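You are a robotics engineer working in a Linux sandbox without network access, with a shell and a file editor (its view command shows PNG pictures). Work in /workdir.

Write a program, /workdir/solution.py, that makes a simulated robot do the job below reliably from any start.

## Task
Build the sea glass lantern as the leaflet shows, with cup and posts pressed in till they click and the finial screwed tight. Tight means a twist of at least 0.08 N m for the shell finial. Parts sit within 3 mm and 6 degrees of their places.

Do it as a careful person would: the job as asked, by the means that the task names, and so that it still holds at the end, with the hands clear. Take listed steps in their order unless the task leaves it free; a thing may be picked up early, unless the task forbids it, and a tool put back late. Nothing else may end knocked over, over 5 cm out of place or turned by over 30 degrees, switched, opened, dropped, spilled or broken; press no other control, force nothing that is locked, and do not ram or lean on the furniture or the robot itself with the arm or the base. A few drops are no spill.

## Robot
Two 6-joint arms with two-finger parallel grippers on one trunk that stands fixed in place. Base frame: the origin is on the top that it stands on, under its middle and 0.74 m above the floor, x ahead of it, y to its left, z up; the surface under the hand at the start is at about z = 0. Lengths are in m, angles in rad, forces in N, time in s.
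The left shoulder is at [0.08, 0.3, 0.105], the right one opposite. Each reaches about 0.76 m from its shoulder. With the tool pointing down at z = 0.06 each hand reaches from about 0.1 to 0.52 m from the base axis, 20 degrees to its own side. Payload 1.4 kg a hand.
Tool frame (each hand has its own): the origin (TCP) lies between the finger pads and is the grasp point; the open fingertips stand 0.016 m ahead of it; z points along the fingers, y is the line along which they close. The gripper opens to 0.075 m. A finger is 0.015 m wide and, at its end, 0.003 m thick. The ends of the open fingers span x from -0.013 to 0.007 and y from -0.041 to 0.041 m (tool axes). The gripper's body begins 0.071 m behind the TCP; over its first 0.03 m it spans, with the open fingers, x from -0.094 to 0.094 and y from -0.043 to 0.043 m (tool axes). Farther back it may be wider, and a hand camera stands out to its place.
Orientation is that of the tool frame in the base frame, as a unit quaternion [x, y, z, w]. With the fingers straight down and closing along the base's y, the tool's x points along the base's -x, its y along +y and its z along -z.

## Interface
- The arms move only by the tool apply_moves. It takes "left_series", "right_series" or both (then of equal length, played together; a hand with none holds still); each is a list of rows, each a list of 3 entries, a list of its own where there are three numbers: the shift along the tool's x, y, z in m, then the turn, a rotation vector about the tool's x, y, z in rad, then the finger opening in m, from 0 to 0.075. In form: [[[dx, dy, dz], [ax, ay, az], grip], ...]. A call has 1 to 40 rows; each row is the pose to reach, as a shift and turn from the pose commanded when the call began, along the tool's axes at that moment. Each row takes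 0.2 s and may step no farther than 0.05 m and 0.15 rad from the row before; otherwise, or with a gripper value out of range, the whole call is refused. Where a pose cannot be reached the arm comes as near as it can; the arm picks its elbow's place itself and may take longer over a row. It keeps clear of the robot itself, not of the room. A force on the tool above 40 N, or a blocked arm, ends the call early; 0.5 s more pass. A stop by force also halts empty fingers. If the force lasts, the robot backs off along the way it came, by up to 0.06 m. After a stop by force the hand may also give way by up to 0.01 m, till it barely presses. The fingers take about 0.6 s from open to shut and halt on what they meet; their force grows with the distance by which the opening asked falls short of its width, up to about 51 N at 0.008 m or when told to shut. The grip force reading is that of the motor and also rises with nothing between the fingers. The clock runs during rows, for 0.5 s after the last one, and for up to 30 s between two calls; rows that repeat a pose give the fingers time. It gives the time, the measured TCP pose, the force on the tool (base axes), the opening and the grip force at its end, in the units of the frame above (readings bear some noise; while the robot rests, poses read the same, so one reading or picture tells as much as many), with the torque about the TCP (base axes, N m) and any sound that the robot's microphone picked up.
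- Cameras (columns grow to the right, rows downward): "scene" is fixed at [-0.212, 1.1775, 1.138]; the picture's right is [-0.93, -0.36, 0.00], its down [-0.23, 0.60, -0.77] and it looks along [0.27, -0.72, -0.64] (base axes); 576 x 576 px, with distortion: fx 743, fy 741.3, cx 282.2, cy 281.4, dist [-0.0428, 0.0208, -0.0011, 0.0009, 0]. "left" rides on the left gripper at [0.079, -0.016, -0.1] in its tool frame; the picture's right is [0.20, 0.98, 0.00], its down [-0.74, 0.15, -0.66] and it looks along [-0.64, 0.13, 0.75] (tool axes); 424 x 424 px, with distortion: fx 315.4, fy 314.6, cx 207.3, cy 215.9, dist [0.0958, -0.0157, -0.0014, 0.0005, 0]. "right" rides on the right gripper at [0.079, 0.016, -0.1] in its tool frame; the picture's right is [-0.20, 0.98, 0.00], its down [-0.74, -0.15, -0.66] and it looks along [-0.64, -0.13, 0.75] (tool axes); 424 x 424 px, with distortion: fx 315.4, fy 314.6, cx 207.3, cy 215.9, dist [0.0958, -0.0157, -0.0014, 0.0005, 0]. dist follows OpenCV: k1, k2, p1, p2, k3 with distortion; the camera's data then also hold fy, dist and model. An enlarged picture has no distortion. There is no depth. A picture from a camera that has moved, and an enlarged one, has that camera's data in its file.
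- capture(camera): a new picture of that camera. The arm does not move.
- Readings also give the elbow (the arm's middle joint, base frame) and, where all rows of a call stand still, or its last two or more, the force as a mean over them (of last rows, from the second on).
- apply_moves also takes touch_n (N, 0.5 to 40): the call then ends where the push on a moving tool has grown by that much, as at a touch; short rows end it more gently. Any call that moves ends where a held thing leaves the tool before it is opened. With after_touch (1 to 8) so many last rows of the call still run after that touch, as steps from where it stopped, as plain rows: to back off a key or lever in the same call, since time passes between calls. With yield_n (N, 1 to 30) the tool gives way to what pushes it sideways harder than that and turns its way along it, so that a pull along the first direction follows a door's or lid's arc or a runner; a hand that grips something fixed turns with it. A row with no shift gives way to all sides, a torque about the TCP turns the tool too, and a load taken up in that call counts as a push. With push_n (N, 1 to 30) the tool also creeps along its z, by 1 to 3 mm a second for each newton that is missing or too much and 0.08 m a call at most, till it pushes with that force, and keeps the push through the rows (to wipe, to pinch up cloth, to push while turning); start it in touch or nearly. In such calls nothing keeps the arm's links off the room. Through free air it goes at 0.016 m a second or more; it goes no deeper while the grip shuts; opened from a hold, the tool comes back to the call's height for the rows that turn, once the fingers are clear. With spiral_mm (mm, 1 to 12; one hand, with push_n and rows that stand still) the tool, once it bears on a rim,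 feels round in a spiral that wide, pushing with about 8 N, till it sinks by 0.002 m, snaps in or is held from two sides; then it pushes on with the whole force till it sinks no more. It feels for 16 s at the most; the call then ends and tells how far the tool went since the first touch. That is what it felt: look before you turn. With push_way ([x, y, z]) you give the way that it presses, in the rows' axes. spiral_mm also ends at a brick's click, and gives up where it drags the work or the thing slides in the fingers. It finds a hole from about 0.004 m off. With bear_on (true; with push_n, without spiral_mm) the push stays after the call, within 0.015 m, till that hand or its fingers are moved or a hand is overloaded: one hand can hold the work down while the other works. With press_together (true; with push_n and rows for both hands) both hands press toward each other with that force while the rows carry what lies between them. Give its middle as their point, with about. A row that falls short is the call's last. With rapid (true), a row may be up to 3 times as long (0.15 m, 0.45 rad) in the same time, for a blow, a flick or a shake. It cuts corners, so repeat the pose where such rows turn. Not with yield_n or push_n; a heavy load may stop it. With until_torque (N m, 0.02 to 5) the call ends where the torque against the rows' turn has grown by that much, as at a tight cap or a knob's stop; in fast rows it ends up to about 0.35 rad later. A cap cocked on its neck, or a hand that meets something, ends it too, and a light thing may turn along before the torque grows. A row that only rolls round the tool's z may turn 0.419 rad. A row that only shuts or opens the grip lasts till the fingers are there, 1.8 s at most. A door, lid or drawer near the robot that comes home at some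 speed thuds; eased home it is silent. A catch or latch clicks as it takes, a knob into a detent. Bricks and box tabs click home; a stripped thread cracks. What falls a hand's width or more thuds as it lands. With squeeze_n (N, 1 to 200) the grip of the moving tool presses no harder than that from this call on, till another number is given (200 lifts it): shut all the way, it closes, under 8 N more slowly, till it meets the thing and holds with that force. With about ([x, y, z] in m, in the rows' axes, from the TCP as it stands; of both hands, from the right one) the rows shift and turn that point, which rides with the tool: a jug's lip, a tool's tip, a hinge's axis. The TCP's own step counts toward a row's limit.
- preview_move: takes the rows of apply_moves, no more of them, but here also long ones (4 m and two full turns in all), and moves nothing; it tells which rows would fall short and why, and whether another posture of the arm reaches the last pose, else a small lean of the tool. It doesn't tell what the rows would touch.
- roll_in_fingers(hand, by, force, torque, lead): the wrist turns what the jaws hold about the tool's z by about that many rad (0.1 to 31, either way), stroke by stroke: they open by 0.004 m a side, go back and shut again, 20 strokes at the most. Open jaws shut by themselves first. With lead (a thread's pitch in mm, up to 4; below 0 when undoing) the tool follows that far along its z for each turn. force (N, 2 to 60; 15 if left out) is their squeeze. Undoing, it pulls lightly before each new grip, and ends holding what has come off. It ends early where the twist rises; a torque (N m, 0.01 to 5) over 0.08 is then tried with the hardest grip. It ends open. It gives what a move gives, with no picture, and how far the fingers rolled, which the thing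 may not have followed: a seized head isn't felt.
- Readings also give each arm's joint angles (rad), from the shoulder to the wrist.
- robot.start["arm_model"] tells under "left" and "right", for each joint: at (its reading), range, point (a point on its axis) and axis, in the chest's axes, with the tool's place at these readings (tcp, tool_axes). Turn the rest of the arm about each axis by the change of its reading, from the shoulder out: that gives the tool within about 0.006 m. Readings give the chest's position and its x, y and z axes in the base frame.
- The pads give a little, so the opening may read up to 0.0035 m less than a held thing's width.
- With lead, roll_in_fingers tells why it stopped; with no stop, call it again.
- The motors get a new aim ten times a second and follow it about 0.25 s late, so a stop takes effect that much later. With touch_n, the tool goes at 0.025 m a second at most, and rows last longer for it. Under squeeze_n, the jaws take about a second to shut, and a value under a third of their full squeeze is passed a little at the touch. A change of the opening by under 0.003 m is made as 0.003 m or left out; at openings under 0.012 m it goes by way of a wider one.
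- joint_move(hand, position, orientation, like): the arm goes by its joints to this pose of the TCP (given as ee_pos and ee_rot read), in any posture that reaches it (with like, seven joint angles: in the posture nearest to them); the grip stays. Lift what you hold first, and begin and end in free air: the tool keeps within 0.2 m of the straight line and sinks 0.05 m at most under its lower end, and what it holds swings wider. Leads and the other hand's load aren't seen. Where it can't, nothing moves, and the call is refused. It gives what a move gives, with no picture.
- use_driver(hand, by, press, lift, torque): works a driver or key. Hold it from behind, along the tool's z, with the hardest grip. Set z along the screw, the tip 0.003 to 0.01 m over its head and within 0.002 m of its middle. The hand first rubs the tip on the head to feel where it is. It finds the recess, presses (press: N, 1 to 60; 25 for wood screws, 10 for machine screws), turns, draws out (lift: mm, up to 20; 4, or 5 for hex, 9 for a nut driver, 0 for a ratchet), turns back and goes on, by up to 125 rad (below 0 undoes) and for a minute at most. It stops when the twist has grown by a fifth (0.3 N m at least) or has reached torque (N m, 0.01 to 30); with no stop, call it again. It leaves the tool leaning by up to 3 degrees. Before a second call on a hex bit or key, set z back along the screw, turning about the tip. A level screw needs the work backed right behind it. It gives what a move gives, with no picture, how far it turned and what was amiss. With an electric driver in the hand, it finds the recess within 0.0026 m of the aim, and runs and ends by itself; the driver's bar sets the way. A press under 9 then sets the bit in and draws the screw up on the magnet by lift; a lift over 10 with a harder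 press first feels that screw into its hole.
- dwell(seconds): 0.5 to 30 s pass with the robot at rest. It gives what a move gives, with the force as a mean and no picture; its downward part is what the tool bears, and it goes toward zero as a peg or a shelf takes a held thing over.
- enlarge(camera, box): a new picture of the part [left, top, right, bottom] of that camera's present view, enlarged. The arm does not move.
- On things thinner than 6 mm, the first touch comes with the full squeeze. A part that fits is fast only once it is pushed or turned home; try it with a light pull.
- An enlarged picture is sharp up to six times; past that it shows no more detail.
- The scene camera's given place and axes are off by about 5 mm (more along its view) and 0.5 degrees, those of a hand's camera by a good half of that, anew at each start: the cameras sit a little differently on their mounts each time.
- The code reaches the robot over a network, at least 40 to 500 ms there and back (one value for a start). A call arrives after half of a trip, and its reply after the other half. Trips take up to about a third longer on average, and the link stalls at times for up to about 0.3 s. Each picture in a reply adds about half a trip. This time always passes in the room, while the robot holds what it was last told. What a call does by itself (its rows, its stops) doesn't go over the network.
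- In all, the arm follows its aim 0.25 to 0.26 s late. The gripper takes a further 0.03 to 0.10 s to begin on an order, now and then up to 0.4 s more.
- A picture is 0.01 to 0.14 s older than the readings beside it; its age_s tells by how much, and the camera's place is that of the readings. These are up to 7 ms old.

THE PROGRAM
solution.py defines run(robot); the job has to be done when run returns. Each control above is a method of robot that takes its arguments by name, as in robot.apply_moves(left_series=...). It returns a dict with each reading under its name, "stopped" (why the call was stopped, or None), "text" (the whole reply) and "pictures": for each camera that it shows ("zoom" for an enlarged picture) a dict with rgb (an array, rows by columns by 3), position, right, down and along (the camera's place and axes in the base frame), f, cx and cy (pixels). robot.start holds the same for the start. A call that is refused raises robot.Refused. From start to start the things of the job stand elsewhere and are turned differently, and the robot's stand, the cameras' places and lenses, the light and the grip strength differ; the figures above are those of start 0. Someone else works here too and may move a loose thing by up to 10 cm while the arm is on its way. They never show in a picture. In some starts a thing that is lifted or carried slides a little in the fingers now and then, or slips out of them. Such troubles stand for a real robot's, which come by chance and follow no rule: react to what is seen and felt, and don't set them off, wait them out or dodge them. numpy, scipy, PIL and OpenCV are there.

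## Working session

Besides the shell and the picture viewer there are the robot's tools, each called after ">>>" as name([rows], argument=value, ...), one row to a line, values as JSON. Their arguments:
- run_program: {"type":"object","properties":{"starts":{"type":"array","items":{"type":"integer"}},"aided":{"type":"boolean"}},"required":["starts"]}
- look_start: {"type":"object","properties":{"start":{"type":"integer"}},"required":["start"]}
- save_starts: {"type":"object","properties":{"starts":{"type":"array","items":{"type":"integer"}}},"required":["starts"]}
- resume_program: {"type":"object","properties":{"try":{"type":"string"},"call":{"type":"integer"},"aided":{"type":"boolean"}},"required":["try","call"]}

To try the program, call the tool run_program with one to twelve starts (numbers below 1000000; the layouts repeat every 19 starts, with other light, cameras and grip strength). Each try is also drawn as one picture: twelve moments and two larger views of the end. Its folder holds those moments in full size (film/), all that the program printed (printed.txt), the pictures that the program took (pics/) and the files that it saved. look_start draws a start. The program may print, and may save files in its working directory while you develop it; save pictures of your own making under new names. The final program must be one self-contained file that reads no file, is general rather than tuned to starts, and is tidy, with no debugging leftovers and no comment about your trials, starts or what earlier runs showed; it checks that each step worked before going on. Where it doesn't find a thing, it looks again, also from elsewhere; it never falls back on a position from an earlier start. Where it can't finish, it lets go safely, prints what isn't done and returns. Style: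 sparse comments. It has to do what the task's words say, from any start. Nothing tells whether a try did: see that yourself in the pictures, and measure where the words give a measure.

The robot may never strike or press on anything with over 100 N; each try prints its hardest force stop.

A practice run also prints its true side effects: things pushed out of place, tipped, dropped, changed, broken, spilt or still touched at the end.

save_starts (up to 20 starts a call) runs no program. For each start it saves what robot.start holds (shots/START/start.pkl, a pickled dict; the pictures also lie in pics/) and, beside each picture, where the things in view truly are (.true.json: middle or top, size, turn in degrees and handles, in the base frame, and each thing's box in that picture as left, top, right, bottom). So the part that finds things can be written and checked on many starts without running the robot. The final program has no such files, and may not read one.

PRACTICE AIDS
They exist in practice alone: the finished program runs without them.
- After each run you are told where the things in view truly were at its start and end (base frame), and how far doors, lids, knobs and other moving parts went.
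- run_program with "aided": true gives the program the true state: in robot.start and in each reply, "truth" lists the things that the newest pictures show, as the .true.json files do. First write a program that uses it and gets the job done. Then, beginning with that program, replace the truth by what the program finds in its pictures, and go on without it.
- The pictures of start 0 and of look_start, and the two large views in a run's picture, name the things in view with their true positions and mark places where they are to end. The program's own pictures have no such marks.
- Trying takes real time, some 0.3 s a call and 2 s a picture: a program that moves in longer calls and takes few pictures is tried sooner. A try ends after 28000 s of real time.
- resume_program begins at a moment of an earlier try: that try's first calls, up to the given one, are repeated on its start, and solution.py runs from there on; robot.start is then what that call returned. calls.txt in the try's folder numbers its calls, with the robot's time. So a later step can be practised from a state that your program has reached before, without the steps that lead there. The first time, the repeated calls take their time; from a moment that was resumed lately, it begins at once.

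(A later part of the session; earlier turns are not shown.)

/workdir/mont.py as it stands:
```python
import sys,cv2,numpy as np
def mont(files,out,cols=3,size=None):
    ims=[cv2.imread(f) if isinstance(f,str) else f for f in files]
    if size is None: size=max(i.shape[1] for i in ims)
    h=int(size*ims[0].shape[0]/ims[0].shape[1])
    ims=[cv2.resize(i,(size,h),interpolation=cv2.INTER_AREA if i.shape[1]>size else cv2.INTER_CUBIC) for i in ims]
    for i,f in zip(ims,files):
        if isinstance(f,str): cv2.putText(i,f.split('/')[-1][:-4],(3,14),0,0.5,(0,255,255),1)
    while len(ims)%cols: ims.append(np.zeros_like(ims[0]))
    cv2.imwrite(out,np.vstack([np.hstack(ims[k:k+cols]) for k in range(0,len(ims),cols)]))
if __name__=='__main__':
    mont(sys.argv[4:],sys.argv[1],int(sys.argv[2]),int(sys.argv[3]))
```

```bash
cd /workdir && cat src/e_plan.py src/f_rig.py
```

```text
# ---------------------------------------------------------------- keeping clear

FRONT_WALL = 0.72
FAR = 0.05
LIMIT_ROOM = 0.03
JOINT_COST = np.array([1.5, 1.5, 1.2, 0.8, 0.7, 0.5])


class Failed(Exception):
    """A step could not be done."""


class Astray(Failed):
    """A thing is not where it was thought to be."""

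    def __init__(self, body):
        super().__init__(f'the {body} was not where it should be')
        self.body = body


def other(hand):
    return HANDS[hand == 'left']


def reach(world, hand, T):
    """True joint angles for true tool poses, and the room that is left to the joints' limits."""
    q, room = solve(hand, T, world.offsets(hand))
    return q, room - LIMIT_ROOM


def line(A, B, count):
    step = difference(B, A)
    return np.array([nudged(A, step * share) for share in np.linspace(0, 1, count)])


def joint_line(a, b, gap=0.05):
    return np.linspace(a, b, int(np.abs((b - a) * JOINT_COST).max() / gap) + 2)


class Room:
    """All that one hand, with what it holds, has to keep clear of."""

    def __init__(self, world, hand, gap=None, skip=(), balls=None):
        self.hand, self.wall = hand, world.wall
        self.gap = world.gap[hand] if gap is None else gap
        held = [body for body in world.children(hand) if body not in skip]
        self.load = np.vstack([np.zeros((0, 3))] + [apply(world.local(body), body.shape.skin[:120]) for body in held])
        self.things = [(body.shape, inverse(world.pose(body))) for body in world.things()
                       if body not in skip and body.parent != hand]
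        if balls is None:
            balls = np.column_stack(arm_balls(other(hand), world.joints(other(hand)), world.gap[other(hand)]))
        self.balls = np.vstack([POLE, np.reshape(balls, (-1, 4)) + (0, 0, 0, 0.012)] + [np.r_[FOOT[h] + 0.03 * UP, 0.06] for h in HANDS])
        self.tree = cKDTree(self.balls[:, :3])

    def clearance(self, q):
        """For each posture, the least distance to anything, up to FAR."""
        q = np.reshape(q, (-1, 6))
        points, radii = arm_balls(self.hand, q, self.gap)
        upper_arm = points[:, :UPPER_ARM_BALLS]
        points = np.concatenate([points[:, UPPER_ARM_BALLS - 2:], apply(forward(self.hand, q), self.load)], 1)
        radii = np.r_[radii[UPPER_ARM_BALLS - 2:], np.zeros(len(self.load))]
        gaps = np.minimum(np.minimum(points[..., 2] + 0.002, FRONT_WALL - points[..., 0]), points[..., 1] - self.wall)
        for shape, back in self.things:
            near = np.linalg.norm(points - apply(inverse(back), shape.middle), axis=-1) < shape.radius + radii + FAR
            if near.any():
                gaps[near] = np.minimum(gaps[near], shape.distance(apply(back, points[near])))
        distances, nearest = self.tree.query(points, 4, distance_upper_bound=0.15)
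        gaps = np.minimum(gaps, (distances - np.r_[self.balls[:, 3], 0][nearest]).min(-1)) - radii
        hand_part = slice(HAND_BALLS - UPPER_ARM_BALLS + 2, None)
        own = np.linalg.norm(points[:, hand_part, None] - upper_arm[:, None, :-1], axis=-1).min(-1) - 0.045 - radii[hand_part]
        return np.minimum(np.minimum(gaps.min(1), own.min(1)), FAR)

    def path(self, start, goal, offsets, margin=0.02):
        """Corners of a free way through joint space."""
        ends = np.minimum(self.clearance([start, goal]) - 0.003, margin)

        def free(a, b):
            qs = joint_line(a, b)
            need = np.full(len(qs), margin)
            for end, least in zip((start, goal), ends):
                need = np.minimum(need, least + 0.06 * np.abs((qs - end) * JOINT_COST).max(1))
            return all((self.clearance(qs[k::3]) >= need[k::3]).all() for k in range(min(3, len(qs))))

        random = np.random.default_rng(1)
        nodes, verdicts = np.array([start, goal]), {}
        for scatter in (0, 0.15, 0.3, 0.5, 0.8):
            if scatter:
                extra = start + (goal - start) * random.choice([0, 0.5, 1], (60, 1)) + random.normal(0, scatter, (60, 6)) / JOINT_COST
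                extra[:, 1] -= scatter * random.uniform(0, 2, 60)
                extra = np.clip(extra, JOINT_LOW + offsets + 0.1, JOINT_HIGH + offsets - 0.1)
                extra = extra[solve(self.hand, forward(self.hand, extra))[1] > 0.03]
                nodes = np.vstack([nodes, extra[self.clearance(extra) > margin + 0.005][:25]])
            costs = np.linalg.norm((nodes[:, None] - nodes) * JOINT_COST, axis=2) + 0.15
            for _ in range(40):
                for (i, j), verdict in verdicts.items():
                    costs[i, j] = costs[j, i] = costs[i, j] if verdict else 0
                before = dijkstra(costs, indices=1, return_predecessors=True)[1]
                if before[0] < 0:
                    break
                way = [0]
                while way[-1] != 1:
                    way.append(before[way[-1]])
                for step in zip(way, way[1:]):
                    if step not in verdicts:
                        verdicts[step] = free(*nodes[list(step)])
                    if not verdicts[step]:
                        break
                else:
                    return nodes[way]
        raise Failed(f'the {self.hand} arm found no free way')


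# ---------------------------------------------------------------- where to look from

def looking_along(direction, roll):
    z = unit(direction)
    x = unit(np.cross((0.01, 1.0, 0.02), z))
    return np.stack([x, np.cross(z, x), z], -1) @ axis_turn(2, roll)


def vantages(world, hand, target, distances, heights, random, count=4000):
    """Postures and camera places from which the target shows in the part of the picture that the fingers leave free."""
    azimuth, height = random.uniform(-math.pi, math.pi, count), random.uniform(*heights, count) * DEGREE
    away = np.c_[np.cos(azimuth) * np.cos(height), np.sin(azimuth) * np.cos(height), np.sin(height)]
    ray = np.c_[random.uniform(-0.2, 0.2, count), random.uniform(-0.42, -0.25, count), np.ones(count)]
    R = looking_along(-away, random.uniform(-math.pi, math.pi, count)) @ np.swapaxes(looking_along(ray, 0.0), 1, 2)
    eyes = target + away * random.uniform(*distances, (count, 1))
    q, room = reach(world, hand, pose(eyes, R) @ inverse(world.local(world.cameras[hand])))
    return q[room > 0.06], eyes[room > 0.06]


# ---------------------------------------------------------------- grasps

STANDOFF = 0.065
Grasp = collections.namedtuple('Grasp', 'hand tool opening goal postures')


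def pinch(heading, tilt, point, tips=None):
    """A tool pose at a point; with tips, at the height where the fingers' lowest corner lies at that level."""
    z = point[2] if tips is None else tips + 0.016 * math.cos(tilt) + 0.007 * abs(math.sin(tilt))
    return pose((point[0], point[1], z), down_tool(heading, tilt))


def grasps_of(kind):
    """Tool poses in the thing's frame, each with what it costs."""
    sides, around = np.arange(4) * math.pi / 2, np.arange(24) * math.pi / 12
    tilts = np.arange(0, 46, 5) * DEGREE
    if kind == 'post':
        return [(pinch(h, t, (0, 0, z)), t + 8 * abs(z - 0.097)) for h in sides for t in tilts for z in (0.097, 0.085)]
    if kind == 'pane':
        return [(pinch(h, t, (0.03 * max(t - 0.45, 0) * math.cos(h), 0, z)), 0.5 * t + 8 * abs(z - 0.08)) for h in sides[::2]
                for t in tilts + 0.1 for z in (0.087, 0.08, 0.073) if t < 0.7 + 20 * (z - 0.073)]
    if kind == 'frame':
        return [(flat_pose(0, 0, 0, side) @ pinch(h, t, (0, 0.0501), 0.001), t) for side in sides for h in sides[::2] for t in tilts]
    if kind == 'base':
        return [(flat_pose(0, 0, 0, side) @ pinch(h, 0, (x - 0.003 * math.cos(h), 0.0643), 0.016), 0) for side in sides for h in sides[::2] for x in (-PITCH, PITCH)]
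    if kind == 'roof':
        return [(pinch(h, t, (-0.01 * math.sin(t) * math.cos(h), -0.01 * math.sin(t) * math.sin(h)), 0.032), t) for h in sides for t in tilts]
    if kind == 'finial':
        return [(pinch(h, t, (0, 0, 0.016)) @ pose((0, 0, -0.008)), abs(t - 0.9)) for h in around for t in np.arange(20, 131, 5) * DEGREE]
    tips = {'cup': 0.005, 'candle': 0.019}[kind]
    return [(pinch(h, t, (-0.007 * math.sin(t) * math.cos(h), -0.007 * math.sin(t) * math.sin(h)), tips), t) for h in around for t in tilts]


# Width between the fingers, opening on the way, squeeze, the lift that frees it, and the height over its seat where it enters.
Handling = collections.namedtuple('Handling', 'width opening squeeze lift entry')
HANDLING = {'base': Handling(0.0115, 0.026, 200, 0.0, 0.0), 'cup': Handling(0.047, 0.072, 40, 0.03, 0.009),
            'candle': Handling(0.04, 0.068, 18, 0.03, 0.0137), 'post': Handling(0.02, 0.036, 200, 0.032, 0.0135),
            'pane': Handling(0.003, 0.02, 200, 0.03, 0.11), 'frame': Handling(0.022, 0.042, 200, 0.03, 0.01),
            'roof': Handling(0.034, 0.058, 200, 0.03, 0.009), 'finial': Handling(0.028, 0.046, 25, 0.03, 0.008)}
HOVER = 0.014


def backed_off(T, by=STANDOFF):
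    return T @ pose((0, 0, -by))


def variants(shape, T):
    """The poses in which a shape looks the same as in T."""
    return T[..., None, :, :] @ pose(R=axis_turn(2, np.arange(0, 2 * math.pi - 0.01, shape.period or math.pi / 12)))


def stations(T, rise):
    """Tool poses at a grasp or release: backed off, there, and lifted."""
    return np.stack([backed_off(T), T, shifted(T, rise * UP)], -3)


def comfort(q, room):
    """The cost of postures: near limits, or with a wrist that is turned far."""
    wrist = 0.2 * q[..., 1, 4] ** 4 + 0.05 * q[..., 1, 5] ** 2
    return np.where(room.min(-1) > 0, 3 * np.maximum(0.12 - room.min(-1), 0) + wrist, np.inf)


def ease(world, body, goals):
    """For each row of goals, the least cost of taking the body to one of them, judged by reach alone."""
    handling, (tools, costs) = HANDLING[body.kind], map(np.array, zip(*grasps_of(body.kind)))
    least = np.full(goals.shape[:-3], np.inf)
    for hand in HANDS:
        cost = costs + comfort(*reach(world, hand, stations(world.pose(body) @ tools, handling.lift)))
        good = np.argsort(cost)[:min(24, np.isfinite(cost).sum())]
        if len(good):
            places = stations(goals[..., None, :, :] @ tools[good], handling.entry + HOVER)
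            least = np.minimum(least, (cost[good] + comfort(*reach(world, hand, places))).min((-1, -2)))
    return least


def plan_grasp(world, body, goals, hands=HANDS, start=None, hover=None):
    """The best way to take the body from where it is and to leave it at one of the goals, or None."""
    handling, held = HANDLING[body.kind], body.parent in HANDS
    start = world.pose(body) if start is None else start
    tools, costs = ([inverse(world.local(body))], [0]) if held else zip(*grasps_of(body.kind))
    tools, options, found = np.array(tools), [], {}
    for hand in [body.parent] if held else hands:
        picks, room = reach(world, hand, stations(start @ tools, handling.lift))
        cost = np.zeros(1) if held else costs + comfort(picks, room)
        good = np.flatnonzero(np.isfinite(cost))
        places, room = reach(world, hand, stations(goals @ tools[good, None], handling.entry + HOVER if hover is None else hover))
        cost = cost[good, None] + comfort(places, room)
        options += [(cost[i, j], hand, good[i], j, picks[good[i]], places[i, j]) for i, j in np.argwhere(np.isfinite(cost))]
    rooms = {hand: Room(world, hand, handling.opening, [body], ()) for hand in HANDS}

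    def tightness(key, hand, q):
        if key not in found:
            clear = rooms[hand].clearance(np.vstack([np.linspace(q[0], q[1], 4), q[2]])).min()
            found[key] = np.inf if clear < (0.0015 if body.kind != 'base' else -0.009) else 60 * max(0.006 - clear, 0)
        return found[key]

    best, best_cost = None, np.inf
    for cost, hand, i, j, pick, place in sorted(options, key=lambda option: option[0]):
        if cost >= best_cost or len(found) > 400:
            break
        cost += 0 if held else tightness((hand, i), hand, pick)
        cost += tightness((hand, i, j), hand, place) if cost < best_cost else 0
        if cost < best_cost:
            best, best_cost = Grasp(hand, tools[i], handling.opening, j, place if held else pick), cost
    return best


# ---------------------------------------------------------------- driving the robot

OPEN = 0.075
STIFFNESS = np.array([80.0, 80.0, 80.0, 10.0, 10.0, 10.0])
FRICTION_LAG = np.array([0.0045, 0.007, 0.008, 0.0065, 0.0065, 0.0055])


class Rig:
    """Moves the arms in true joint angles and keeps the world up to date."""

    def __init__(self, robot):
        self.robot, self.world, self.reply = robot, World(robot.start), robot.start
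        self.aim = dict(self.world.q)
        self.grip = {hand: OPEN for hand in HANDS}
        self.bias = {hand: np.zeros(6) for hand in HANDS}
        self.lenses = {camera: Picture(camera, data) for camera, data in robot.start['pictures'].items()}
        self.heard = []

    def send(self, hand, aims, grips=None, **options):
        """Command these joint readings, a row each. Gives why the call was stopped, or None."""
        grips = [self.grip[hand]] * len(aims) if grips is None else grips
        rows, last = [], self.aim[hand]
        for aim, grip in zip(aims, grips):
            step = difference(forward(hand, aim), forward(hand, last))
            parts = int(max(np.linalg.norm(step[:3]) / 0.042, np.linalg.norm(step[3:]) / 0.13)) + 1
            rows += [(part, grip) for part in np.linspace(last, aim, parts + 1)[1:]]
            last = aim
        for first in range(0, len(rows), 40):
            chunk = rows[first:first + 40]
            steps = inverse(forward(hand, self.aim[hand])) @ forward(hand, [aim for aim, _ in chunk])
            series = [[T[:3, 3].tolist(), turn_vector(T[:3, :3]).tolist(), float(grip)] for T, (_, grip) in zip(steps, chunk)]
            self.reply = self.robot.apply_moves(**{hand + '_series': series}, **options)
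            cut = self.reply['stopped'] or ('out of reach' if 'out of reach' in self.reply['text'] else None)
            q = solve(hand, tool_reading(self.reply, hand))[0]
            way = [aim - chunk[-1][0] + q for aim, _ in chunk] if len(chunk) > 6 and not cut else ()
            self.world.note_joints(hand, q, way)
            self.world.gap = {h: self.reply[h + '_finger_gap'] for h in HANDS}
            self.aim[hand], self.grip[hand] = q if cut else chunk[-1][0], chunk[-1][1]
            self.heard += [word for word in ('click', 'thud', 'crack') if word in self.reply['text']]
            trace_call(self, hand, cut, options)  # DEBUG
            if cut:
                return cut
        return None

    def follow(self, hand, path, pace=1.0, **options):
        """Go smoothly along true joint angles, leading each joint by the lag that its friction causes."""
        path = np.asarray(path) - self.world.joint_errors(hand, path)
        path = np.vstack([self.world.q[hand]] + [joint_line(a, b)[1:] for a, b in zip([self.world.q[hand], *path], path)])
        tools = forward(hand, path)
        turns = np.linalg.norm(np.diff(tools[:, :3, :3], axis=0), axis=(1, 2)) / math.sqrt(2)
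        lengths = np.max([np.linalg.norm(np.diff(tools[:, :3, 3], axis=0), axis=1) / 0.04, turns / 0.12,
                          np.abs(np.diff(path, axis=0)).max(1) / 0.15], 0) / pace
        reached = np.r_[0, np.cumsum(lengths + 1e-9)]
        speeds = np.arange(1, int(reached[-1]) + 4)
        speeds = np.minimum(np.minimum(speeds, speeds[::-1]), 3.0)
        rows = np.array([np.interp(np.cumsum(speeds) / speeds.sum() * reached[-1], reached, joint) for joint in path.T]).T
        lead, aims = self.aim[hand] - self.world.q[hand] - self.bias[hand], []
        for before, row in zip([path[0], *rows], rows):
            lead = np.clip(lead + 4 * (row - before), -FRICTION_LAG, FRICTION_LAG)
            aims.append(row + lead * (1 + PLAY / FRICTION_LAG) + self.bias[hand])
        cut = self.send(hand, aims + aims[-1:], **options)
        if not cut and reached[-1] * pace > 3:
            self.bias[hand] += 0.25 * np.clip(self.aim[hand] - self.world.q[hand] - lead - self.bias[hand], -0.008, 0.008)
        return cut

    def travel(self, hand, q, pace=1.0, skip=()):
        """Go to a posture by a free way."""
        path = Room(self.world, hand, skip=skip).path(self.world.joints(hand), q, self.world.offsets(hand))
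        return self.follow(hand, path[1:], pace)

    def slide(self, hand, T, pace=0.4, **options):
        """Move the tool in a straight line."""
        here = self.world.pose(hand)
        step = difference(T, here)
        count = int(max(np.linalg.norm(step[:3]) / 0.01, np.linalg.norm(step[3:]) / 0.05)) + 2
        return self.follow(hand, solve(hand, line(here, T, count)[1:])[0], pace, **options)

    def creep(self, hand, T):
        """A short move by the readings. A joint that goes on the same way keeps the lead that it has."""
        world = self.world
        miss = solve(hand, T)[0] - world.joints(hand)
        way = np.sign(miss)
        lead = np.clip((self.aim[hand] - world.q[hand] - self.bias[hand]) * way, FRICTION_LAG, 3 * FRICTION_LAG)
        aim = world.q[hand] + miss + way * (lead + PLAY) + world.play[hand] + self.bias[hand]
        aim = np.where(np.abs(miss) > 0.0012, aim, self.aim[hand])
        return self.send(hand, [(aim + self.aim[hand]) / 2, aim, aim])

    def nudge(self, hand, T, centre=(0, 0, 0), within=0.0006, tries=3):
        """Correct small misses of the tool pose; they count at the centre, given in the tool's frame."""
        for _ in range(tries):
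            if np.linalg.norm((apply(T, centre) - apply(self.world.pose(hand), centre)) * (1, 1, 0.3)) > within:
                self.creep(hand, T)

    def lean(self, hand, rest, point, start, end):
        """From the aim rest, push straight down at a point with a force that goes from start to end."""
        give = -jacobian(hand, self.world.q[hand], point)[2] / STIFFNESS
        forces = np.r_[np.linspace(start, end, int(abs(end - start) / 4) + 2)[1:], end]
        return self.send(hand, rest + give * forces[:, None])

    def set_grip(self, hand, opening, **options):
        self.send(hand, [self.aim[hand]] * 2, [opening] * 2, **options)
        return self.world.gap[hand]

    def picture(self, camera, points=None, margin=0.01):
        """A new picture: the whole view, or an enlargement that just holds the points."""
        lens, data = self.lenses[camera], None
        if points is not None:
            eye = self.world.pose(self.world.cameras[camera])
            pixels = np.clip(lens.pixels(eye, points), 0, lens.size - 1)
            pad = margin * lens.f / np.linalg.norm(np.mean(points, 0) - eye[:3, 3])
            half = max(np.ptp(pixels, axis=0).max() / 2 + pad, lens.size[0] / 12)
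            if half < 0.42 * lens.size[0]:
                middle = np.clip((pixels.min(0) + pixels.max(0)) / 2, half, lens.size - half)
                data = self.robot.enlarge(camera=camera, box=np.r_[middle - half, middle + half].tolist())['pictures']['zoom']
        if data is None:
            data = self.robot.capture(camera=camera)['pictures'][camera]
        picture = Picture(camera, data)
        trace_picture(self, picture, data)  # DEBUG
        return picture
```

```bash
cd /workdir && cat src/h_work.py src/i_build.py src/x_seed.py src/x_two.py src/y_trace.py
```

```text
# ---------------------------------------------------------------- handling things

LANDMARKS = ('base', 'roof', 'frame', 'pane block', 'post block')
SEATED = spread(0.0003, 0.0003, 0.4, 1.0)


class Worker:
    """Looks at things, takes them and sets them down."""

    def __init__(self, robot):
        self.rig = Rig(robot)
        self.world, self.random = self.rig.world, np.random.default_rng(0)

    def known(self, kind):
        return [body for body in self.world.things() if body.kind == kind]

    def corners(self, bodies):
        return np.vstack([apply(self.world.pose(body), body.shape.corners) for body in bodies])

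    def see(self, picture, bodies):
        seen = observe(self.world, picture, bodies)
        if seen is not None:  # DEBUG
            note('   see', picture.number, picture.camera, '%s %.2f n%d s%.0f' % self.world.last, 'OK' if seen else 'NO')  # DEBUG
        return seen

    def see_landmarks(self, picture, but=()):
        return [self.see(picture, self.world.family(body)) for kind in LANDMARKS for body in self.known(kind)
                if body.parent is None and body not in but]

    def park(self, hand):
        self.rig.travel(hand, solve(hand, pose(FOOT[hand] + (0.2, 0, 0.27), down_tool(0, 0.75)))[0])

    def make_way(self, hand, postures):
        """Send the other arm home if it is near these postures."""
        balls, radii = arm_balls(hand, np.asarray(postures), OPEN)
        mine = np.c_[balls.reshape(-1, 3), np.tile(radii, len(balls))]
        if Room(self.world, other(hand), skip=self.world.things(), balls=mine[mine[:, 3] > 0.01]).clearance(self.world.joints(other(hand)))[0] < 0.02:
            self.park(other(hand))

    def go(self, hand, q, later=()):
        self.make_way(hand, [q, *later])
        try:
            cut = self.rig.travel(hand, q)
        except Failed:
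            self.park(other(hand))
            cut = self.rig.travel(hand, q)
        if cut:
            raise Failed(f'the {hand} arm was stopped on its way: {cut}')

    def watch(self, hand, points, cost, distances=(0.2, 0.36), heights=(15, 70), balls=None, but=()):
        """Bring a camera to a place that shows the points well; cost rates postures and places."""
        world = self.world
        q, eyes = vantages(world, hand, np.mean(points, 0), distances, heights, self.random)
        costs = cost(q, eyes) + 0.1 * np.linalg.norm((q - world.joints(hand)) * JOINT_COST, axis=1)
        order = np.argsort(costs)[:150]
        order = order[Room(world, hand, balls=balls).clearance(q[order]) > 0.025][:25] if len(order) else order
        hidden = [world.hidden(points, hand, eyes[k], but, [other(hand)]).mean() for k in order]
        for k in order[np.argsort(costs[order] + 3 * np.array(hidden))][:3]:
            try:
                return not self.rig.travel(hand, q[k])
            except Failed:
                continue
        return False

    def calibrate(self, hand, views):
        """Look at the large things from those postures in which the arm's errors are least known."""
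        world = self.world
        terms = np.arange(6) + ARM_TERMS[hand]
        visited = [world.joints(hand)]
        for k in range(views):
            near = sorted((body for kind in LANDMARKS[:3] for body in self.known(kind)),
                          key=lambda body: (body.kind != 'base', np.linalg.norm(world.pose(body)[:3, 3] - FOOT[hand])))
            body = near[k % 3 == 2 and len(near) > 1]
            def novelty(q, eyes):
                return -np.linalg.norm(q[:, None] - visited, axis=2).min(1) + 2 * np.linalg.norm(eyes - world.pose(body)[:3, 3], axis=1)
            if self.watch(hand, self.corners([body]), novelty, (0.22, 0.42), (30, 85), but=[body]):
                visited.append(world.joints(hand))
                before = world.pose(hand)  # DEBUG
                picture = self.rig.picture(hand)
                self.see_landmarks(picture)
                note('calibrate', hand, difference(world.pose(hand), before) * 1000)  # DEBUG
                sketch(world, picture)  # DEBUG

    def look(self, camera, *groups, points=None, margin=0.012):
        """Take a picture of groups of bodies and fit each group in turn."""
        points = self.corners(sum(groups, [])) if points is None else points
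        picture = self.rig.picture(camera, points, margin)
        seen = [self.see(picture, group) for group in groups]
        sketch(self.world, picture, text=str(seen))  # DEBUG
        return seen

    def group_of(self, body):
        return self.world.family(body.parent if isinstance(body.parent, Body) else body)

    def take(self, body, grasp):
        """Go to the body, look again, grip it and lift it."""
        world, rig, hand, handling = self.world, self.rig, grasp.hand, HANDLING[body.kind]
        note('take', body, hand, 'tilt %.0f' % (tilt_of(world.pose(body) @ grasp.tool @ pose(R=DOWN)) / DEGREE), grasp.postures[1])  # DEBUG
        rig.grip[hand] = grasp.opening
        self.go(hand, grasp.postures[0], grasp.postures)
        for back in (STANDOFF, 0.03):
            if back < STANDOFF:
                rig.slide(hand, backed_off(world.pose(body) @ grasp.tool, back))
            if not self.look(hand, self.group_of(body), points=self.corners([body]), margin=0.02)[0] and back == STANDOFF:
                raise Astray(body)
        rig.slide(hand, world.pose(body) @ grasp.tool, 0.3)
        rig.nudge(hand, world.pose(body) @ grasp.tool, within=0.0009, tries=2)
        miss = difference(inverse(grasp.tool) @ inverse(world.pose(body)) @ world.pose(hand), np.eye(4))
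        gap = rig.set_grip(hand, 0.0, squeeze_n=handling.squeeze)
        note('   miss', miss * 1000, 'gap %.1f' % (gap * 1000), rig.reply[hand + '_grasp_force'])  # DEBUG
        local = inverse(grasp.tool @ nudged(np.eye(4), miss * (1, 0, 1, 0, 1, 0)))
        world.put(body, local, np.array([0.0012, 0.0005, 0.0012, 0.012, 0.03, 0.012]), hand, np.eye(4))
        if handling.lift:
            rig.slide(hand, shifted(world.pose(hand), handling.lift * UP), 0.25)

    def release(self, hand, body, parent, local, sigmas):
        rig = self.rig
        rig.set_grip(hand, HANDLING[body.kind].opening)
        self.world.put(body, local, sigmas, parent)
        rig.slide(hand, backed_off(self.world.pose(hand)))


# ---------------------------------------------------------------- putting parts in their places

FRAME_LEVEL = SOCKET_FLOOR + POST_SHOULDER
ROOF_LEVEL = FRAME_LEVEL + FRAME_HEIGHT - ROOF_EAVE
SEATS = {'cup': flat_pose(0, 0, BASE_TOP)[None], 'candle': flat_pose(0, 0, BASE_TOP + CUP_FLOOR)[None],
         'post': pose(square(PITCH, SOCKET_FLOOR)),
         'pane': np.array([flat_pose(0, 0, 0, k * math.pi / 2) @ flat_pose(0, PITCH, BASE_TOP) for k in (0, 2, 1, 3)]),
         'frame': flat_pose(0, 0, FRAME_LEVEL)[None], 'roof': flat_pose(0, 0, ROOF_LEVEL)[None],
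         'finial': flat_pose(0, 0, ROOF_LEVEL + ROOF_TOP)[None]}
CLICKING = ('cup', 'post')
SLIDING = np.array([0.0015, 0.0002, 0.0015, 0.005, 0.04, 0.005])


class Fitter(Worker):
    """Puts parts on the base."""

    @property
    def base(self):
        return self.known('base')[0]

    def stands(self):
        """Poses for the base from which the arms reach all seats, the best first."""
        world, now = self.world, self.world.pose(self.base)
        steps = [(0.0, 0.0)] + [r * p[:2] for r in (0.022, 0.045, 0.07, 0.1) for p in circle(1, 0, 12)]
        stands, costs = [now], [-0.25]
        for step, slack in itertools.product(steps, (-0.15, 0, 0.15)):
            x, y = now[:2, 3] + step
            by = wrap(math.atan2(y - FOOT['right'][1], x - FOOT['right'][0]) + math.pi / 4 + slack - yaw_of(now), math.pi / 2)
            stands.append(flat_pose(x, y, 0, yaw_of(now) + by))
            costs.append(0.3 * abs(by) + 4 * np.linalg.norm(step))
        stands, costs = np.array(stands), np.array(costs)
        for kind in ('post', 'pane', 'frame', 'roof'):
            for body in self.known(kind)[::3]:
                if body.parent is not self.base:
                    costs += ease(world, body, variants(body.shape, stands[:, None] @ SEATS[kind])).max(1) / len(self.known(kind)[::3])
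        rest = [body for body in world.things() if body not in world.family(self.base) and body.parent is None]
        around = np.vstack([apply(world.pose(body), body.shape.skin) for body in rest] + [POLE[:1, :3] + circle(0.065, 0)]
                           + [FOOT[hand] + rectangle(x, 0.04, 0) for hand in HANDS for x in (0.03, 0.05)]) * (1, 1, 0) + 0.012 * UP
        for k in np.flatnonzero(np.isfinite(costs))[1:]:
            gaps = self.base.shape.distance(apply(inverse(line(now, stands[k], 8)), around)).min(1)
            costs[k] += np.inf if gaps[1:].min() < min(0.008, gaps[0]) else 20 * max(0.035 - gaps[-1], 0)
        return [stands[k] for k in np.argsort(costs) if np.isfinite(costs[k])]

    def place_base(self):
        """Slide and turn the base till all its seats are in good reach."""
        world, rig, base = self.world, self.rig, self.base
        for _ in range(4):
            now = world.pose(base)
            for stand in self.stands()[:10]:
                if np.allclose(stand, now):
                    return
                grasp = plan_grasp(world, base, stand[None], hover=0.0)
                if grasp:
                    break
            else:
                raise Failed('there is no place for the base from which its seats are in reach')
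            note('base from', now[:2, 3] * 1000, 'by', difference(stand, now) * 1000)  # DEBUG
            self.take(base, grasp)
            hand, local = grasp.hand, world.local(base)
            rig.follow(hand, solve(hand, line(world.pose(base), shifted(stand, (0, 0, world.pose(base)[2, 3])), 12)[1:] @ inverse(local))[0], 0.25)
            for _ in range(2):
                lag = solve(hand, stand @ inverse(local))[0] - world.joints(hand)
                rig.send(hand, np.linspace(rig.aim[hand], rig.aim[hand] + 0.8 * lag, 5)[1:])
            rig.send(hand, np.linspace(rig.aim[hand], world.q[hand], 4)[1:])
            T = world.pose(base)
            self.release(hand, base, None, flat_pose(*T[:2, 3], 0, yaw_of(T)), spread(0.006, 0.0002, 0.1, 5))
            if not self.look(hand, world.family(base))[0]:
                raise Astray(base)
            self.look('scene', world.family(base))
            note('base missed by', difference(world.pose(base), stand) * 1000)  # DEBUG

    def offset(self, body, seat):
        return difference(self.world.pose(body), self.world.pose(self.base) @ seat)

    def over(self, body, seat, rise):
        """The tool pose that holds the body that far above its seat."""
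        return shifted(self.world.pose(self.base) @ seat, rise * UP) @ inverse(self.world.local(body))

    def in_view(self, camera, points, but):
        eye, lens = self.world.pose(self.world.cameras[camera]), self.rig.lenses[camera]
        ahead = apply(inverse(eye), points)[:, 2] > 0.05
        return (ahead & lens.shows(lens.pixels(eye, points), 10) & ~self.world.hidden(points, camera, eye[:3, 3], but)).mean()

    def sight_in(self, body, seat, whole=False):
        """Look at a held body together with its seat, with every camera that has them in view."""
        world, hand = self.world, body.parent
        foot = body.shape.corners[body.shape.corners[:, 2] < 0.012]
        points = np.vstack([apply(world.pose(body), body.shape.corners if whole else foot),
                            apply(shifted(world.pose(self.base) @ seat, (HANDLING[body.kind].entry - 0.01) * UP), foot)])
        for camera in (hand, 'scene', other(hand)):
            if camera == hand or self.in_view(camera, points, [body, self.base]) > 0.5:
                seen = self.look(camera, world.family(self.base), [body], points=points, margin=0.02)
                note('   sight', camera, seen, self.offset(body, seat) * 1000)  # DEBUG
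                if camera == hand and not all(seen):
                    raise Astray(body if seen[0] else self.base)

    def enter(self, body, seat):
        """Lower a held body from above its seat till it has slipped in."""
        world, rig, hand, entry = self.world, self.rig, body.parent, HANDLING[body.kind].entry
        foot = world.local(body)[:3, 3]
        depth = 0.022 if body.kind == 'pane' else entry
        self.sight_in(body, seat, True)
        for attempt in range(6):
            stray = np.r_[self.random.normal(0, 0.0004 * attempt, 2), 0]
            rig.slide(hand, self.over(body, seat, entry + 0.007), 0.2)
            rig.creep(hand, shifted(self.over(body, seat, entry + 0.004), stray))
            self.sight_in(body, seat)
            rig.nudge(hand, shifted(self.over(body, seat, entry + 0.002), stray), foot)
            note('   before', self.offset(body, seat) * 1000)  # DEBUG
            for rise in np.linspace(entry - 0.002, entry - depth, int(depth / 0.006) + 2):
                rig.creep(hand, shifted(self.over(body, seat, rise), stray))
                note('   down to %.1f' % (rise * 1000), self.offset(body, seat) * 1000, rig.reply[hand + '_force'])  # DEBUG
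                if self.offset(body, seat)[2] > rise + 0.005:
                    break
            if self.offset(body, seat)[2] < entry - 0.55 * depth:
                return
            rig.slide(hand, self.over(body, seat, entry + 0.01), 0.2)
            world.doubt(body, SLIDING, np.eye(4))
        raise Failed(f'the {body} would not go into its place')

    def press(self, body, seat):
        """Press a held body home, a little harder each time. True if it clicked."""
        rig, hand = self.rig, body.parent
        rest, force = rig.aim[hand], 0
        for more in (10, 17, 24, 31):
            if 'click' not in rig.heard:
                rig.lean(hand, rest, self.world.pose(body)[:3, 3], force, more)
                force = more
                note('   press', force, self.offset(body, seat) * 1000, rig.reply[hand + '_force'], rig.heard)  # DEBUG
        rig.lean(hand, rest, self.world.pose(body)[:3, 3], force, 0)
        return 'click' in rig.heard

    def seat(self, body, seats):
        """Fetch a part and put it in one of the seats. Gives which."""
        world, rig, base, handling = self.world, self.rig, self.base, HANDLING[body.kind]
        options = variants(body.shape, seats).reshape(-1, 4, 4)
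        grasp = plan_grasp(world, body, world.pose(base) @ options)
        if not grasp:
            raise Failed(f'no arm can take the {body} to its place')
        hand, seat = grasp.hand, options[grasp.goal]
        self.take(body, grasp)
        hover = solve(hand, self.over(body, seat, handling.entry + HOVER))[0]
        note('   hover', hover, 'tilt %.0f' % (tilt_of(forward(hand, hover) @ pose(R=DOWN)) / DEGREE))  # DEBUG
        self.go(hand, hover)
        world.doubt(body, SLIDING, np.eye(4))
        rig.heard.clear()
        self.enter(body, seat)
        if body.kind == 'pane':
            for rise in np.linspace(self.offset(body, seat)[2], 0, 5)[1:]:
                rig.slide(hand, self.over(body, seat, rise), 0.2)
                note('   down to %.1f' % (rise * 1000), self.offset(body, seat) * 1000, rig.reply[hand + '_force'])  # DEBUG
        rig.creep(hand, self.over(body, seat, -0.002))
        if body.kind in CLICKING:
            self.press(body, seat)
        note('   seated', self.offset(body, seat) * 1000, rig.reply[hand + '_force'])  # DEBUG
        self.release(hand, body, base, seat, spread(0.001, 0.002, 1.5, 2))
        for camera in (hand, 'scene'):
            self.look(camera, world.family(base), points=self.corners([body]), margin=0.025)
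        note('   verify', self.offset(body, seat) * 1000)  # DEBUG
        trace_truth(self, body)  # DEBUG
        return grasp.goal * len(seats) // len(options)
def true_pose(t):
    if t['name']=='shell finial' and t['tilt']>45: return pose(t['centre'],axis_turn(2,np.radians(t['yaw']+270))@axis_turn(0,np.pi/2))@pose((0,0,-.022))
    return flat_pose(*t['centre'][:2],t['foot_top_z'][0],np.radians(t['yaw']))
def seed(k,robot):
    w=k.world; rig=k.rig
    for h in HANDS:
        rig.slide(h,shifted(w.pose(h),[-0.04,0,0.035]))
        rig.follow(h,[solve(h,pose(FOOT[h]+(0.2,0,0.27),down_tool(0,0.75)))[0]])
    truth=list(robot.start['truth'])+list(robot.capture(camera='scene')['truth'])
    for t in truth:
        kind=KIND.get(t['name'])
        if kind in(None,'post','pane') or k.known(kind): continue
        b=w.add(kind); T=true_pose(t); w.put(b,T,spread(.004,.0002,.1,1.5),about=flat_pose(*T[:3,3]))
        if kind in RACKS:
            for L in RACKS[kind][1]: w.put(w.add(RACKS[kind][0]),L,spread(.0003,.0002,.2,.3),b)
    w.put(w.add('leaflet'),flat_pose(0.61,-0.045),spread(.05,0,0,10))
    w.wall=-0.5
    for h in HANDS: k.calibrate(h,9); k.park(h)
def run(robot):
    robot=Counted(robot); k=Fitter(robot); w=k.world; rig=k.rig
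    try:
        seed(k,robot)
        k.place_base()
        for kind in ('cup','candle','post','pane','frame','roof'):
            free=list(SEATS[kind]); 
            for n,b in enumerate(k.known(kind)):
                free.pop(k.seat(b,np.array(free[:2] if kind=='pane' and n==0 else free[:1] if kind=='pane' and n==1 else free)))
            checkpoint(k,kind)
    except Failed as e: print('FAILED',e); note('FAILED',e)
    finally: save_calls()


import pickle, time
LOG = open('log.txt', 'w', buffering=1)
PICS = []
T0 = time.time()
np.set_printoptions(precision=2, suppress=True, linewidth=200)


def note(*words):
    print('%4d' % (time.time() - T0), *words, file=LOG)


CALLS = []


def trace_call(rig, hand, cut, options):
    r = rig.reply
    CALLS.append(dict(hand=hand, aim=rig.aim[hand], q=rig.world.q[hand], F=r[hand + '_force'], M=r[hand + '_ft_torque'], gap=r[hand + '_finger_gap'],
                      text=r['text'], clock=r['clock'], truth=r.get('truth'), options=options))
    odd = [l for l in r['text'].split('\n') if l and not l.startswith(('left_', 'right_', 'clock', 'chest', 'truth', 'Moved', 'Done'))]
    if cut or any(w in r['text'] for w in ('click', 'thud', 'crack', 'sound', 'heard')):
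        note('   call', len(CALLS), hand, 'CUT' if cut else '', cut, ' / '.join(odd)[:300])


def trace_picture(rig, picture, data):
    picture.number = len(PICS)
    PICS.append(None)


def sketch(world, picture, bodies=None, text=''):
    im = picture.rgb[..., ::-1].copy()
    bodies = world.things() if bodies is None else bodies
    for x in Sight(world, picture, bodies, 5).pixels if bodies else ():
        cv2.circle(im, (int(round(x[0] * 16)), int(round(x[1] * 16))), 10, (0, 0, 255), -1, cv2.LINE_AA, 4)
    cv2.putText(im, '%d %s %s' % (picture.number, picture.camera[0], text), (3, 14), 0, 0.5, (0, 255, 255), 1)
    cv2.imwrite('s%03d.jpg' % picture.number, im, [cv2.IMWRITE_JPEG_QUALITY, 88])


def save_calls():
    pickle.dump(CALLS, open('calls.pkl', 'wb'))


KIND = {'lantern base': 'base', 'corner post': 'post', 'sea glass pane': 'pane', 'top frame': 'frame', 'lantern roof': 'roof', 'candle cup': 'cup',
        'votive candle': 'candle', 'shell finial': 'finial', 'post block': 'post block', 'pane block': 'pane block'}


class Counted:
    def __init__(self, robot):
        self.robot, self.start, self.Refused, self.calls, self.truth = robot, robot.start, robot.Refused, 0, None

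    def __getattr__(self, name):
        def call(**kw):
            self.calls += 1
            r = getattr(self.robot, name)(**kw)
            self.truth = r.get('truth') or self.truth
            return r
        return call


def trace_truth(worker, body):
    truth = getattr(worker.rig.robot, 'truth', None)
    if truth:
        p = worker.world.pose(body)[:3, 3]
        t = min((t for t in truth if KIND.get(t['name']) == body.kind), key=lambda t: np.linalg.norm(t['centre'][:2] - p[:2]), default=None)
        note('   truth', t and (t['centre'], t['foot_top_z'], t['yaw'], t['tilt']), 'mine', p * 1000)


class Saver(pickle.Pickler):
    def persistent_id(self, thing):
        if isinstance(thing, type) and globals().get(thing.__name__) is thing:
            return 'class', thing.__name__
        if isinstance(thing, Shape):
            return 'shape', next(k for k, s in SHAPES.items() if s is thing)
        if isinstance(thing, Counted):
            return 'robot', ''


def restore(path, robot):
    class Loader(pickle.Unpickler):
        def persistent_load(self, key):
            return {'class': globals(), 'shape': SHAPES, 'robot': {'': robot}}[key[0]][key[1]]
    worker, calls, pictures = Loader(open(path, 'rb')).load()
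    if robot:
        robot.calls = calls
    return worker


def checkpoint(worker, name):
    Saver(open(f'ck_{name}.pkl', 'wb')).dump((worker, worker.rig.robot.calls, len(PICS)))
    note('CHECKPOINT', name, 'call', worker.rig.robot.calls)
```

```bash
cd /workdir && cat lib.py sv.py; ls runs; cat shots/0/pics/000_scene.true.json | head -c 5000
```

```text
import pickle,sys,time,glob,os,re
def load(*names):
    for f in names: exec(compile(open(f'/workdir/src/{f}.py').read(),f,'exec'),globals())
load(*[os.path.basename(f)[:-3] for f in sorted(glob.glob('/workdir/src/[a-m]_*.py'))])
np.set_printoptions(precision=4,suppress=True,linewidth=170)
from mont import mont
KIND={'lantern base':'base','corner post':'post','sea glass pane':'pane','top frame':'frame','lantern roof':'roof','candle cup':'cup','votive candle':'candle','shell finial':'finial','post block':'post block','pane block':'pane block'}
def true_pose(t):
    if t['name']=='shell finial' and t['tilt']>45: return pose(t['centre'],axis_turn(2,np.radians(t['yaw']+270))@axis_turn(0,np.pi/2))@pose((0,0,-.022))
    return flat_pose(*t['centre'][:2],t['foot_top_z'][0],np.radians(t['yaw']))
def draw(world,pic,bodies=None,color=(0,0,255),text=''):
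    im=pic.rgb[...,::-1].copy()
    for x in Sight(world,pic,bodies or world.things(),4).pixels: cv2.circle(im,(int(round(x[0]*16)),int(round(x[1]*16))),10,color,-1,cv2.LINE_AA,4)
    cv2.putText(im,text,(3,14),0,0.5,(0,255,255),1)
    return im
def truth_world(s):
    import json
    st=pickle.load(open(f'/workdir/shots/{s}/start.pkl','rb')); w=World(st); seen=set()
    for c in ('scene','left','right'):
        for t in json.load(open(f'/workdir/shots/{s}/pics/000_{c}.true.json'))['things']:
            kind=KIND.get(t['name'])
            if kind in(None,'post','pane') or kind in seen: continue
            seen.add(kind); b=w.add(kind); w.put(b,true_pose(t),spread(.001,.0002,.1,1))
            if kind in RACKS:
                for L in RACKS[kind][1]: w.put(w.add(RACKS[kind][0]),L,spread(.0003,.0002,.2,.3),b)
    w.put(w.add('leaflet'),flat_pose(0.61,-0.045),spread(.05,0,0,10))
    for h in HANDS: w.q[h]=solve(h,pose(FOOT[h]+(0.2,0,0.27),down_tool(0,0.75)))[0]
    w.wall=-0.55
    return w
def of(w,kind): return [b for b in w.things() if b.kind==kind]
def run_pictures(run):
    """Yields (number, camera, data, readings {hand:(q,gap)}) for the pictures of a run."""
    import json
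    run=glob.glob('/workdir/runs/'+run)[0]
    C=pickle.load(open(run+'/calls.pkl','rb')); fs=sorted(glob.glob(run+'/pics/*.json'))
    fs=[f for f in fs if not os.path.basename(f).startswith('000') and 'true' not in f]
    k=-1; n=0; state={}
    for l in open(run+'/calls.txt'):
        l=l.split()
        if l[3]=='apply_moves': k+=1; state[C[k]['hand']]=(C[k]['q'],C[k]['gap'])
        elif l[3] in('capture','enlarge'):
            d=json.load(open(fs[n])); d['rgb']=cv2.imread(fs[n][:-4]+'png')[...,::-1].copy(); n+=1
            cam='scene' if d['position'][2]>0.7 else min(state,key=lambda h:np.linalg.norm(apply(forward(h,state[h][0]),(0.079,0,-0.1))-d['position']))
            yield n-1,cam,d,dict(state)
def checkpoint_of(run,name):
    g=globals()
    if 'restore' not in g:
        exec(open('/workdir/src/y_trace.py').read().replace("open('log.txt', 'w', buffering=1)","sys.stdout").replace('np.set_printoptions','dict'),g)
    return restore(glob.glob('/workdir/runs/'+run)[0]+f'/ck_{name}.pkl',None)
import sys,glob
from mont import mont
run=glob.glob('runs/'+sys.argv[1])[0]
idx=[]
for a in sys.argv[4:]:
    if '-' in a: x,y=a.split('-'); idx+=range(int(x),int(y)+1)
    else: idx.append(int(a))
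import cv2,os
mont([cv2.imread(f'{run}/s{i:03d}.jpg') for i in idx if os.path.exists(f'{run}/s{i:03d}.jpg')],'pics/v.png',int(sys.argv[2]),int(sys.argv[3]))
002_start1
003_start1
004_start1
004_start4
005_start4
006_start5
007_start12
007_start3
008_start12
008_start3
009_start4
010_start4
011_start16
011_start4
{"time_s": 0.0, "things": [{"name": "lantern base", "centre": [0.213, 0.05, 0.017], "size": [0.14, 0.14, 0.033], "yaw": 94.0, "tilt": 0, "foot_top_z": [0.0, 0.033], "box": [252, 296, 331, 352]}, {"name": "sea glass pane", "centre": [0.327, -0.299, 0.057], "size": [0.087, 0.003, 0.098], "yaw": -26.0, "tilt": 0, "foot_top_z": [0.008, 0.106], "box": [288, 189, 312, 230]}, {"name": "sea glass pane", "centre": [0.292, -0.371, 0.057], "size": [0.087, 0.003, 0.098], "yaw": -26.0, "tilt": 0, "foot_top_z": [0.008, 0.106], "box": [310, 177, 335, 217]}, {"name": "sea glass pane", "centre": [0.31, -0.335, 0.057], "size": [0.087, 0.003, 0.098], "yaw": -26.0, "tilt": 0, "foot_top_z": [0.008, 0.106], "box": [299, 183, 324, 223]}, {"name": "sea glass pane", "centre": [0.275, -0.407, 0.057], "size": [0.087, 0.003, 0.098], "yaw": -26.0, "tilt": 0, "foot_top_z": [0.008, 0.106], "box": [321, 172, 346, 212]}, {"name": "votive candle", "centre": [0.386, 0.297, 0.025], "size": [0.04, 0.04, 0.05], "yaw": 121.0, "tilt": 0, "foot_top_z": [0.0, 0.05], "box": [158, 359, 180, 388]}, {"name": "top frame", "centre": [0.193, 0.246, 0.006], "size": [0.122, 0.122, 0.012], "yaw": 1.0, "tilt": 0, "foot_top_z": [0.0, 0.012], "box": [226, 359, 291, 421]}, {"name": "lantern roof", "centre": [0.216, -0.125, 0.03], "size": [0.11, 0.11, 0.059], "yaw": -54.0, "tilt": 0, "foot_top_z": [0.0, 0.059], "box": [289, 258, 346, 295]}, {"name": "corner post", "centre": [0.413, 0.197, 0.07], "size": [0.02, 0.02, 0.124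], "yaw": -90.0, "tilt": 0, "foot_top_z": [0.008, 0.132], "box": [172, 301, 186, 342]}, {"name": "corner post", "centre": [0.413, 0.147, 0.07], "size": [0.02, 0.02, 0.124], "yaw": -90.0, "tilt": 0, "foot_top_z": [0.008, 0.132], "box": [181, 286, 196, 327]}, {"name": "corner post", "centre": [0.413, 0.097, 0.07], "size": [0.02, 0.02, 0.124], "yaw": -90.0, "tilt": 0, "foot_top_z": [0.008, 0.132], "box": [191, 272, 206, 312]}, {"name": "corner post", "centre": [0.413, 0.047, 0.07], "size": [0.02, 0.02, 0.124], "yaw": -90.0, "tilt": 0, "foot_top_z": [0.008, 0.132], "box": [202, 261, 216, 299]}, {"name": "candle cup", "centre": [0.445, -0.032, 0.012], "size": [0.047, 0.047, 0.024], "yaw": 79.0, "tilt": 0, "foot_top_z": [0.0, 0.024], "box": [215, 266, 224, 283]}, {"name": "shell finial", "centre": [0.441, -0.13, 0.014], "size": [0.028, 0.028, 0.044], "yaw": 75.0, "tilt": 90, "foot_top_z": [0.0, 0.028]}, {"name": "pane block", "centre": [0.301, -0.353, 0.013], "size": [0.17, 0.104, 0.026], "yaw": -116.0, "tilt": 0, "foot_top_z": [0.0, 0.026], "box": [279, 204, 352, 242]}, {"name": "post block", "centre": [0.413, 0.122, 0.014], "size": [0.2, 0.06, 0.028], "yaw": -90.0, "tilt": 0, "foot_top_z": [0.0, 0.028], "box": [162, 288, 227, 358]}]}
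```

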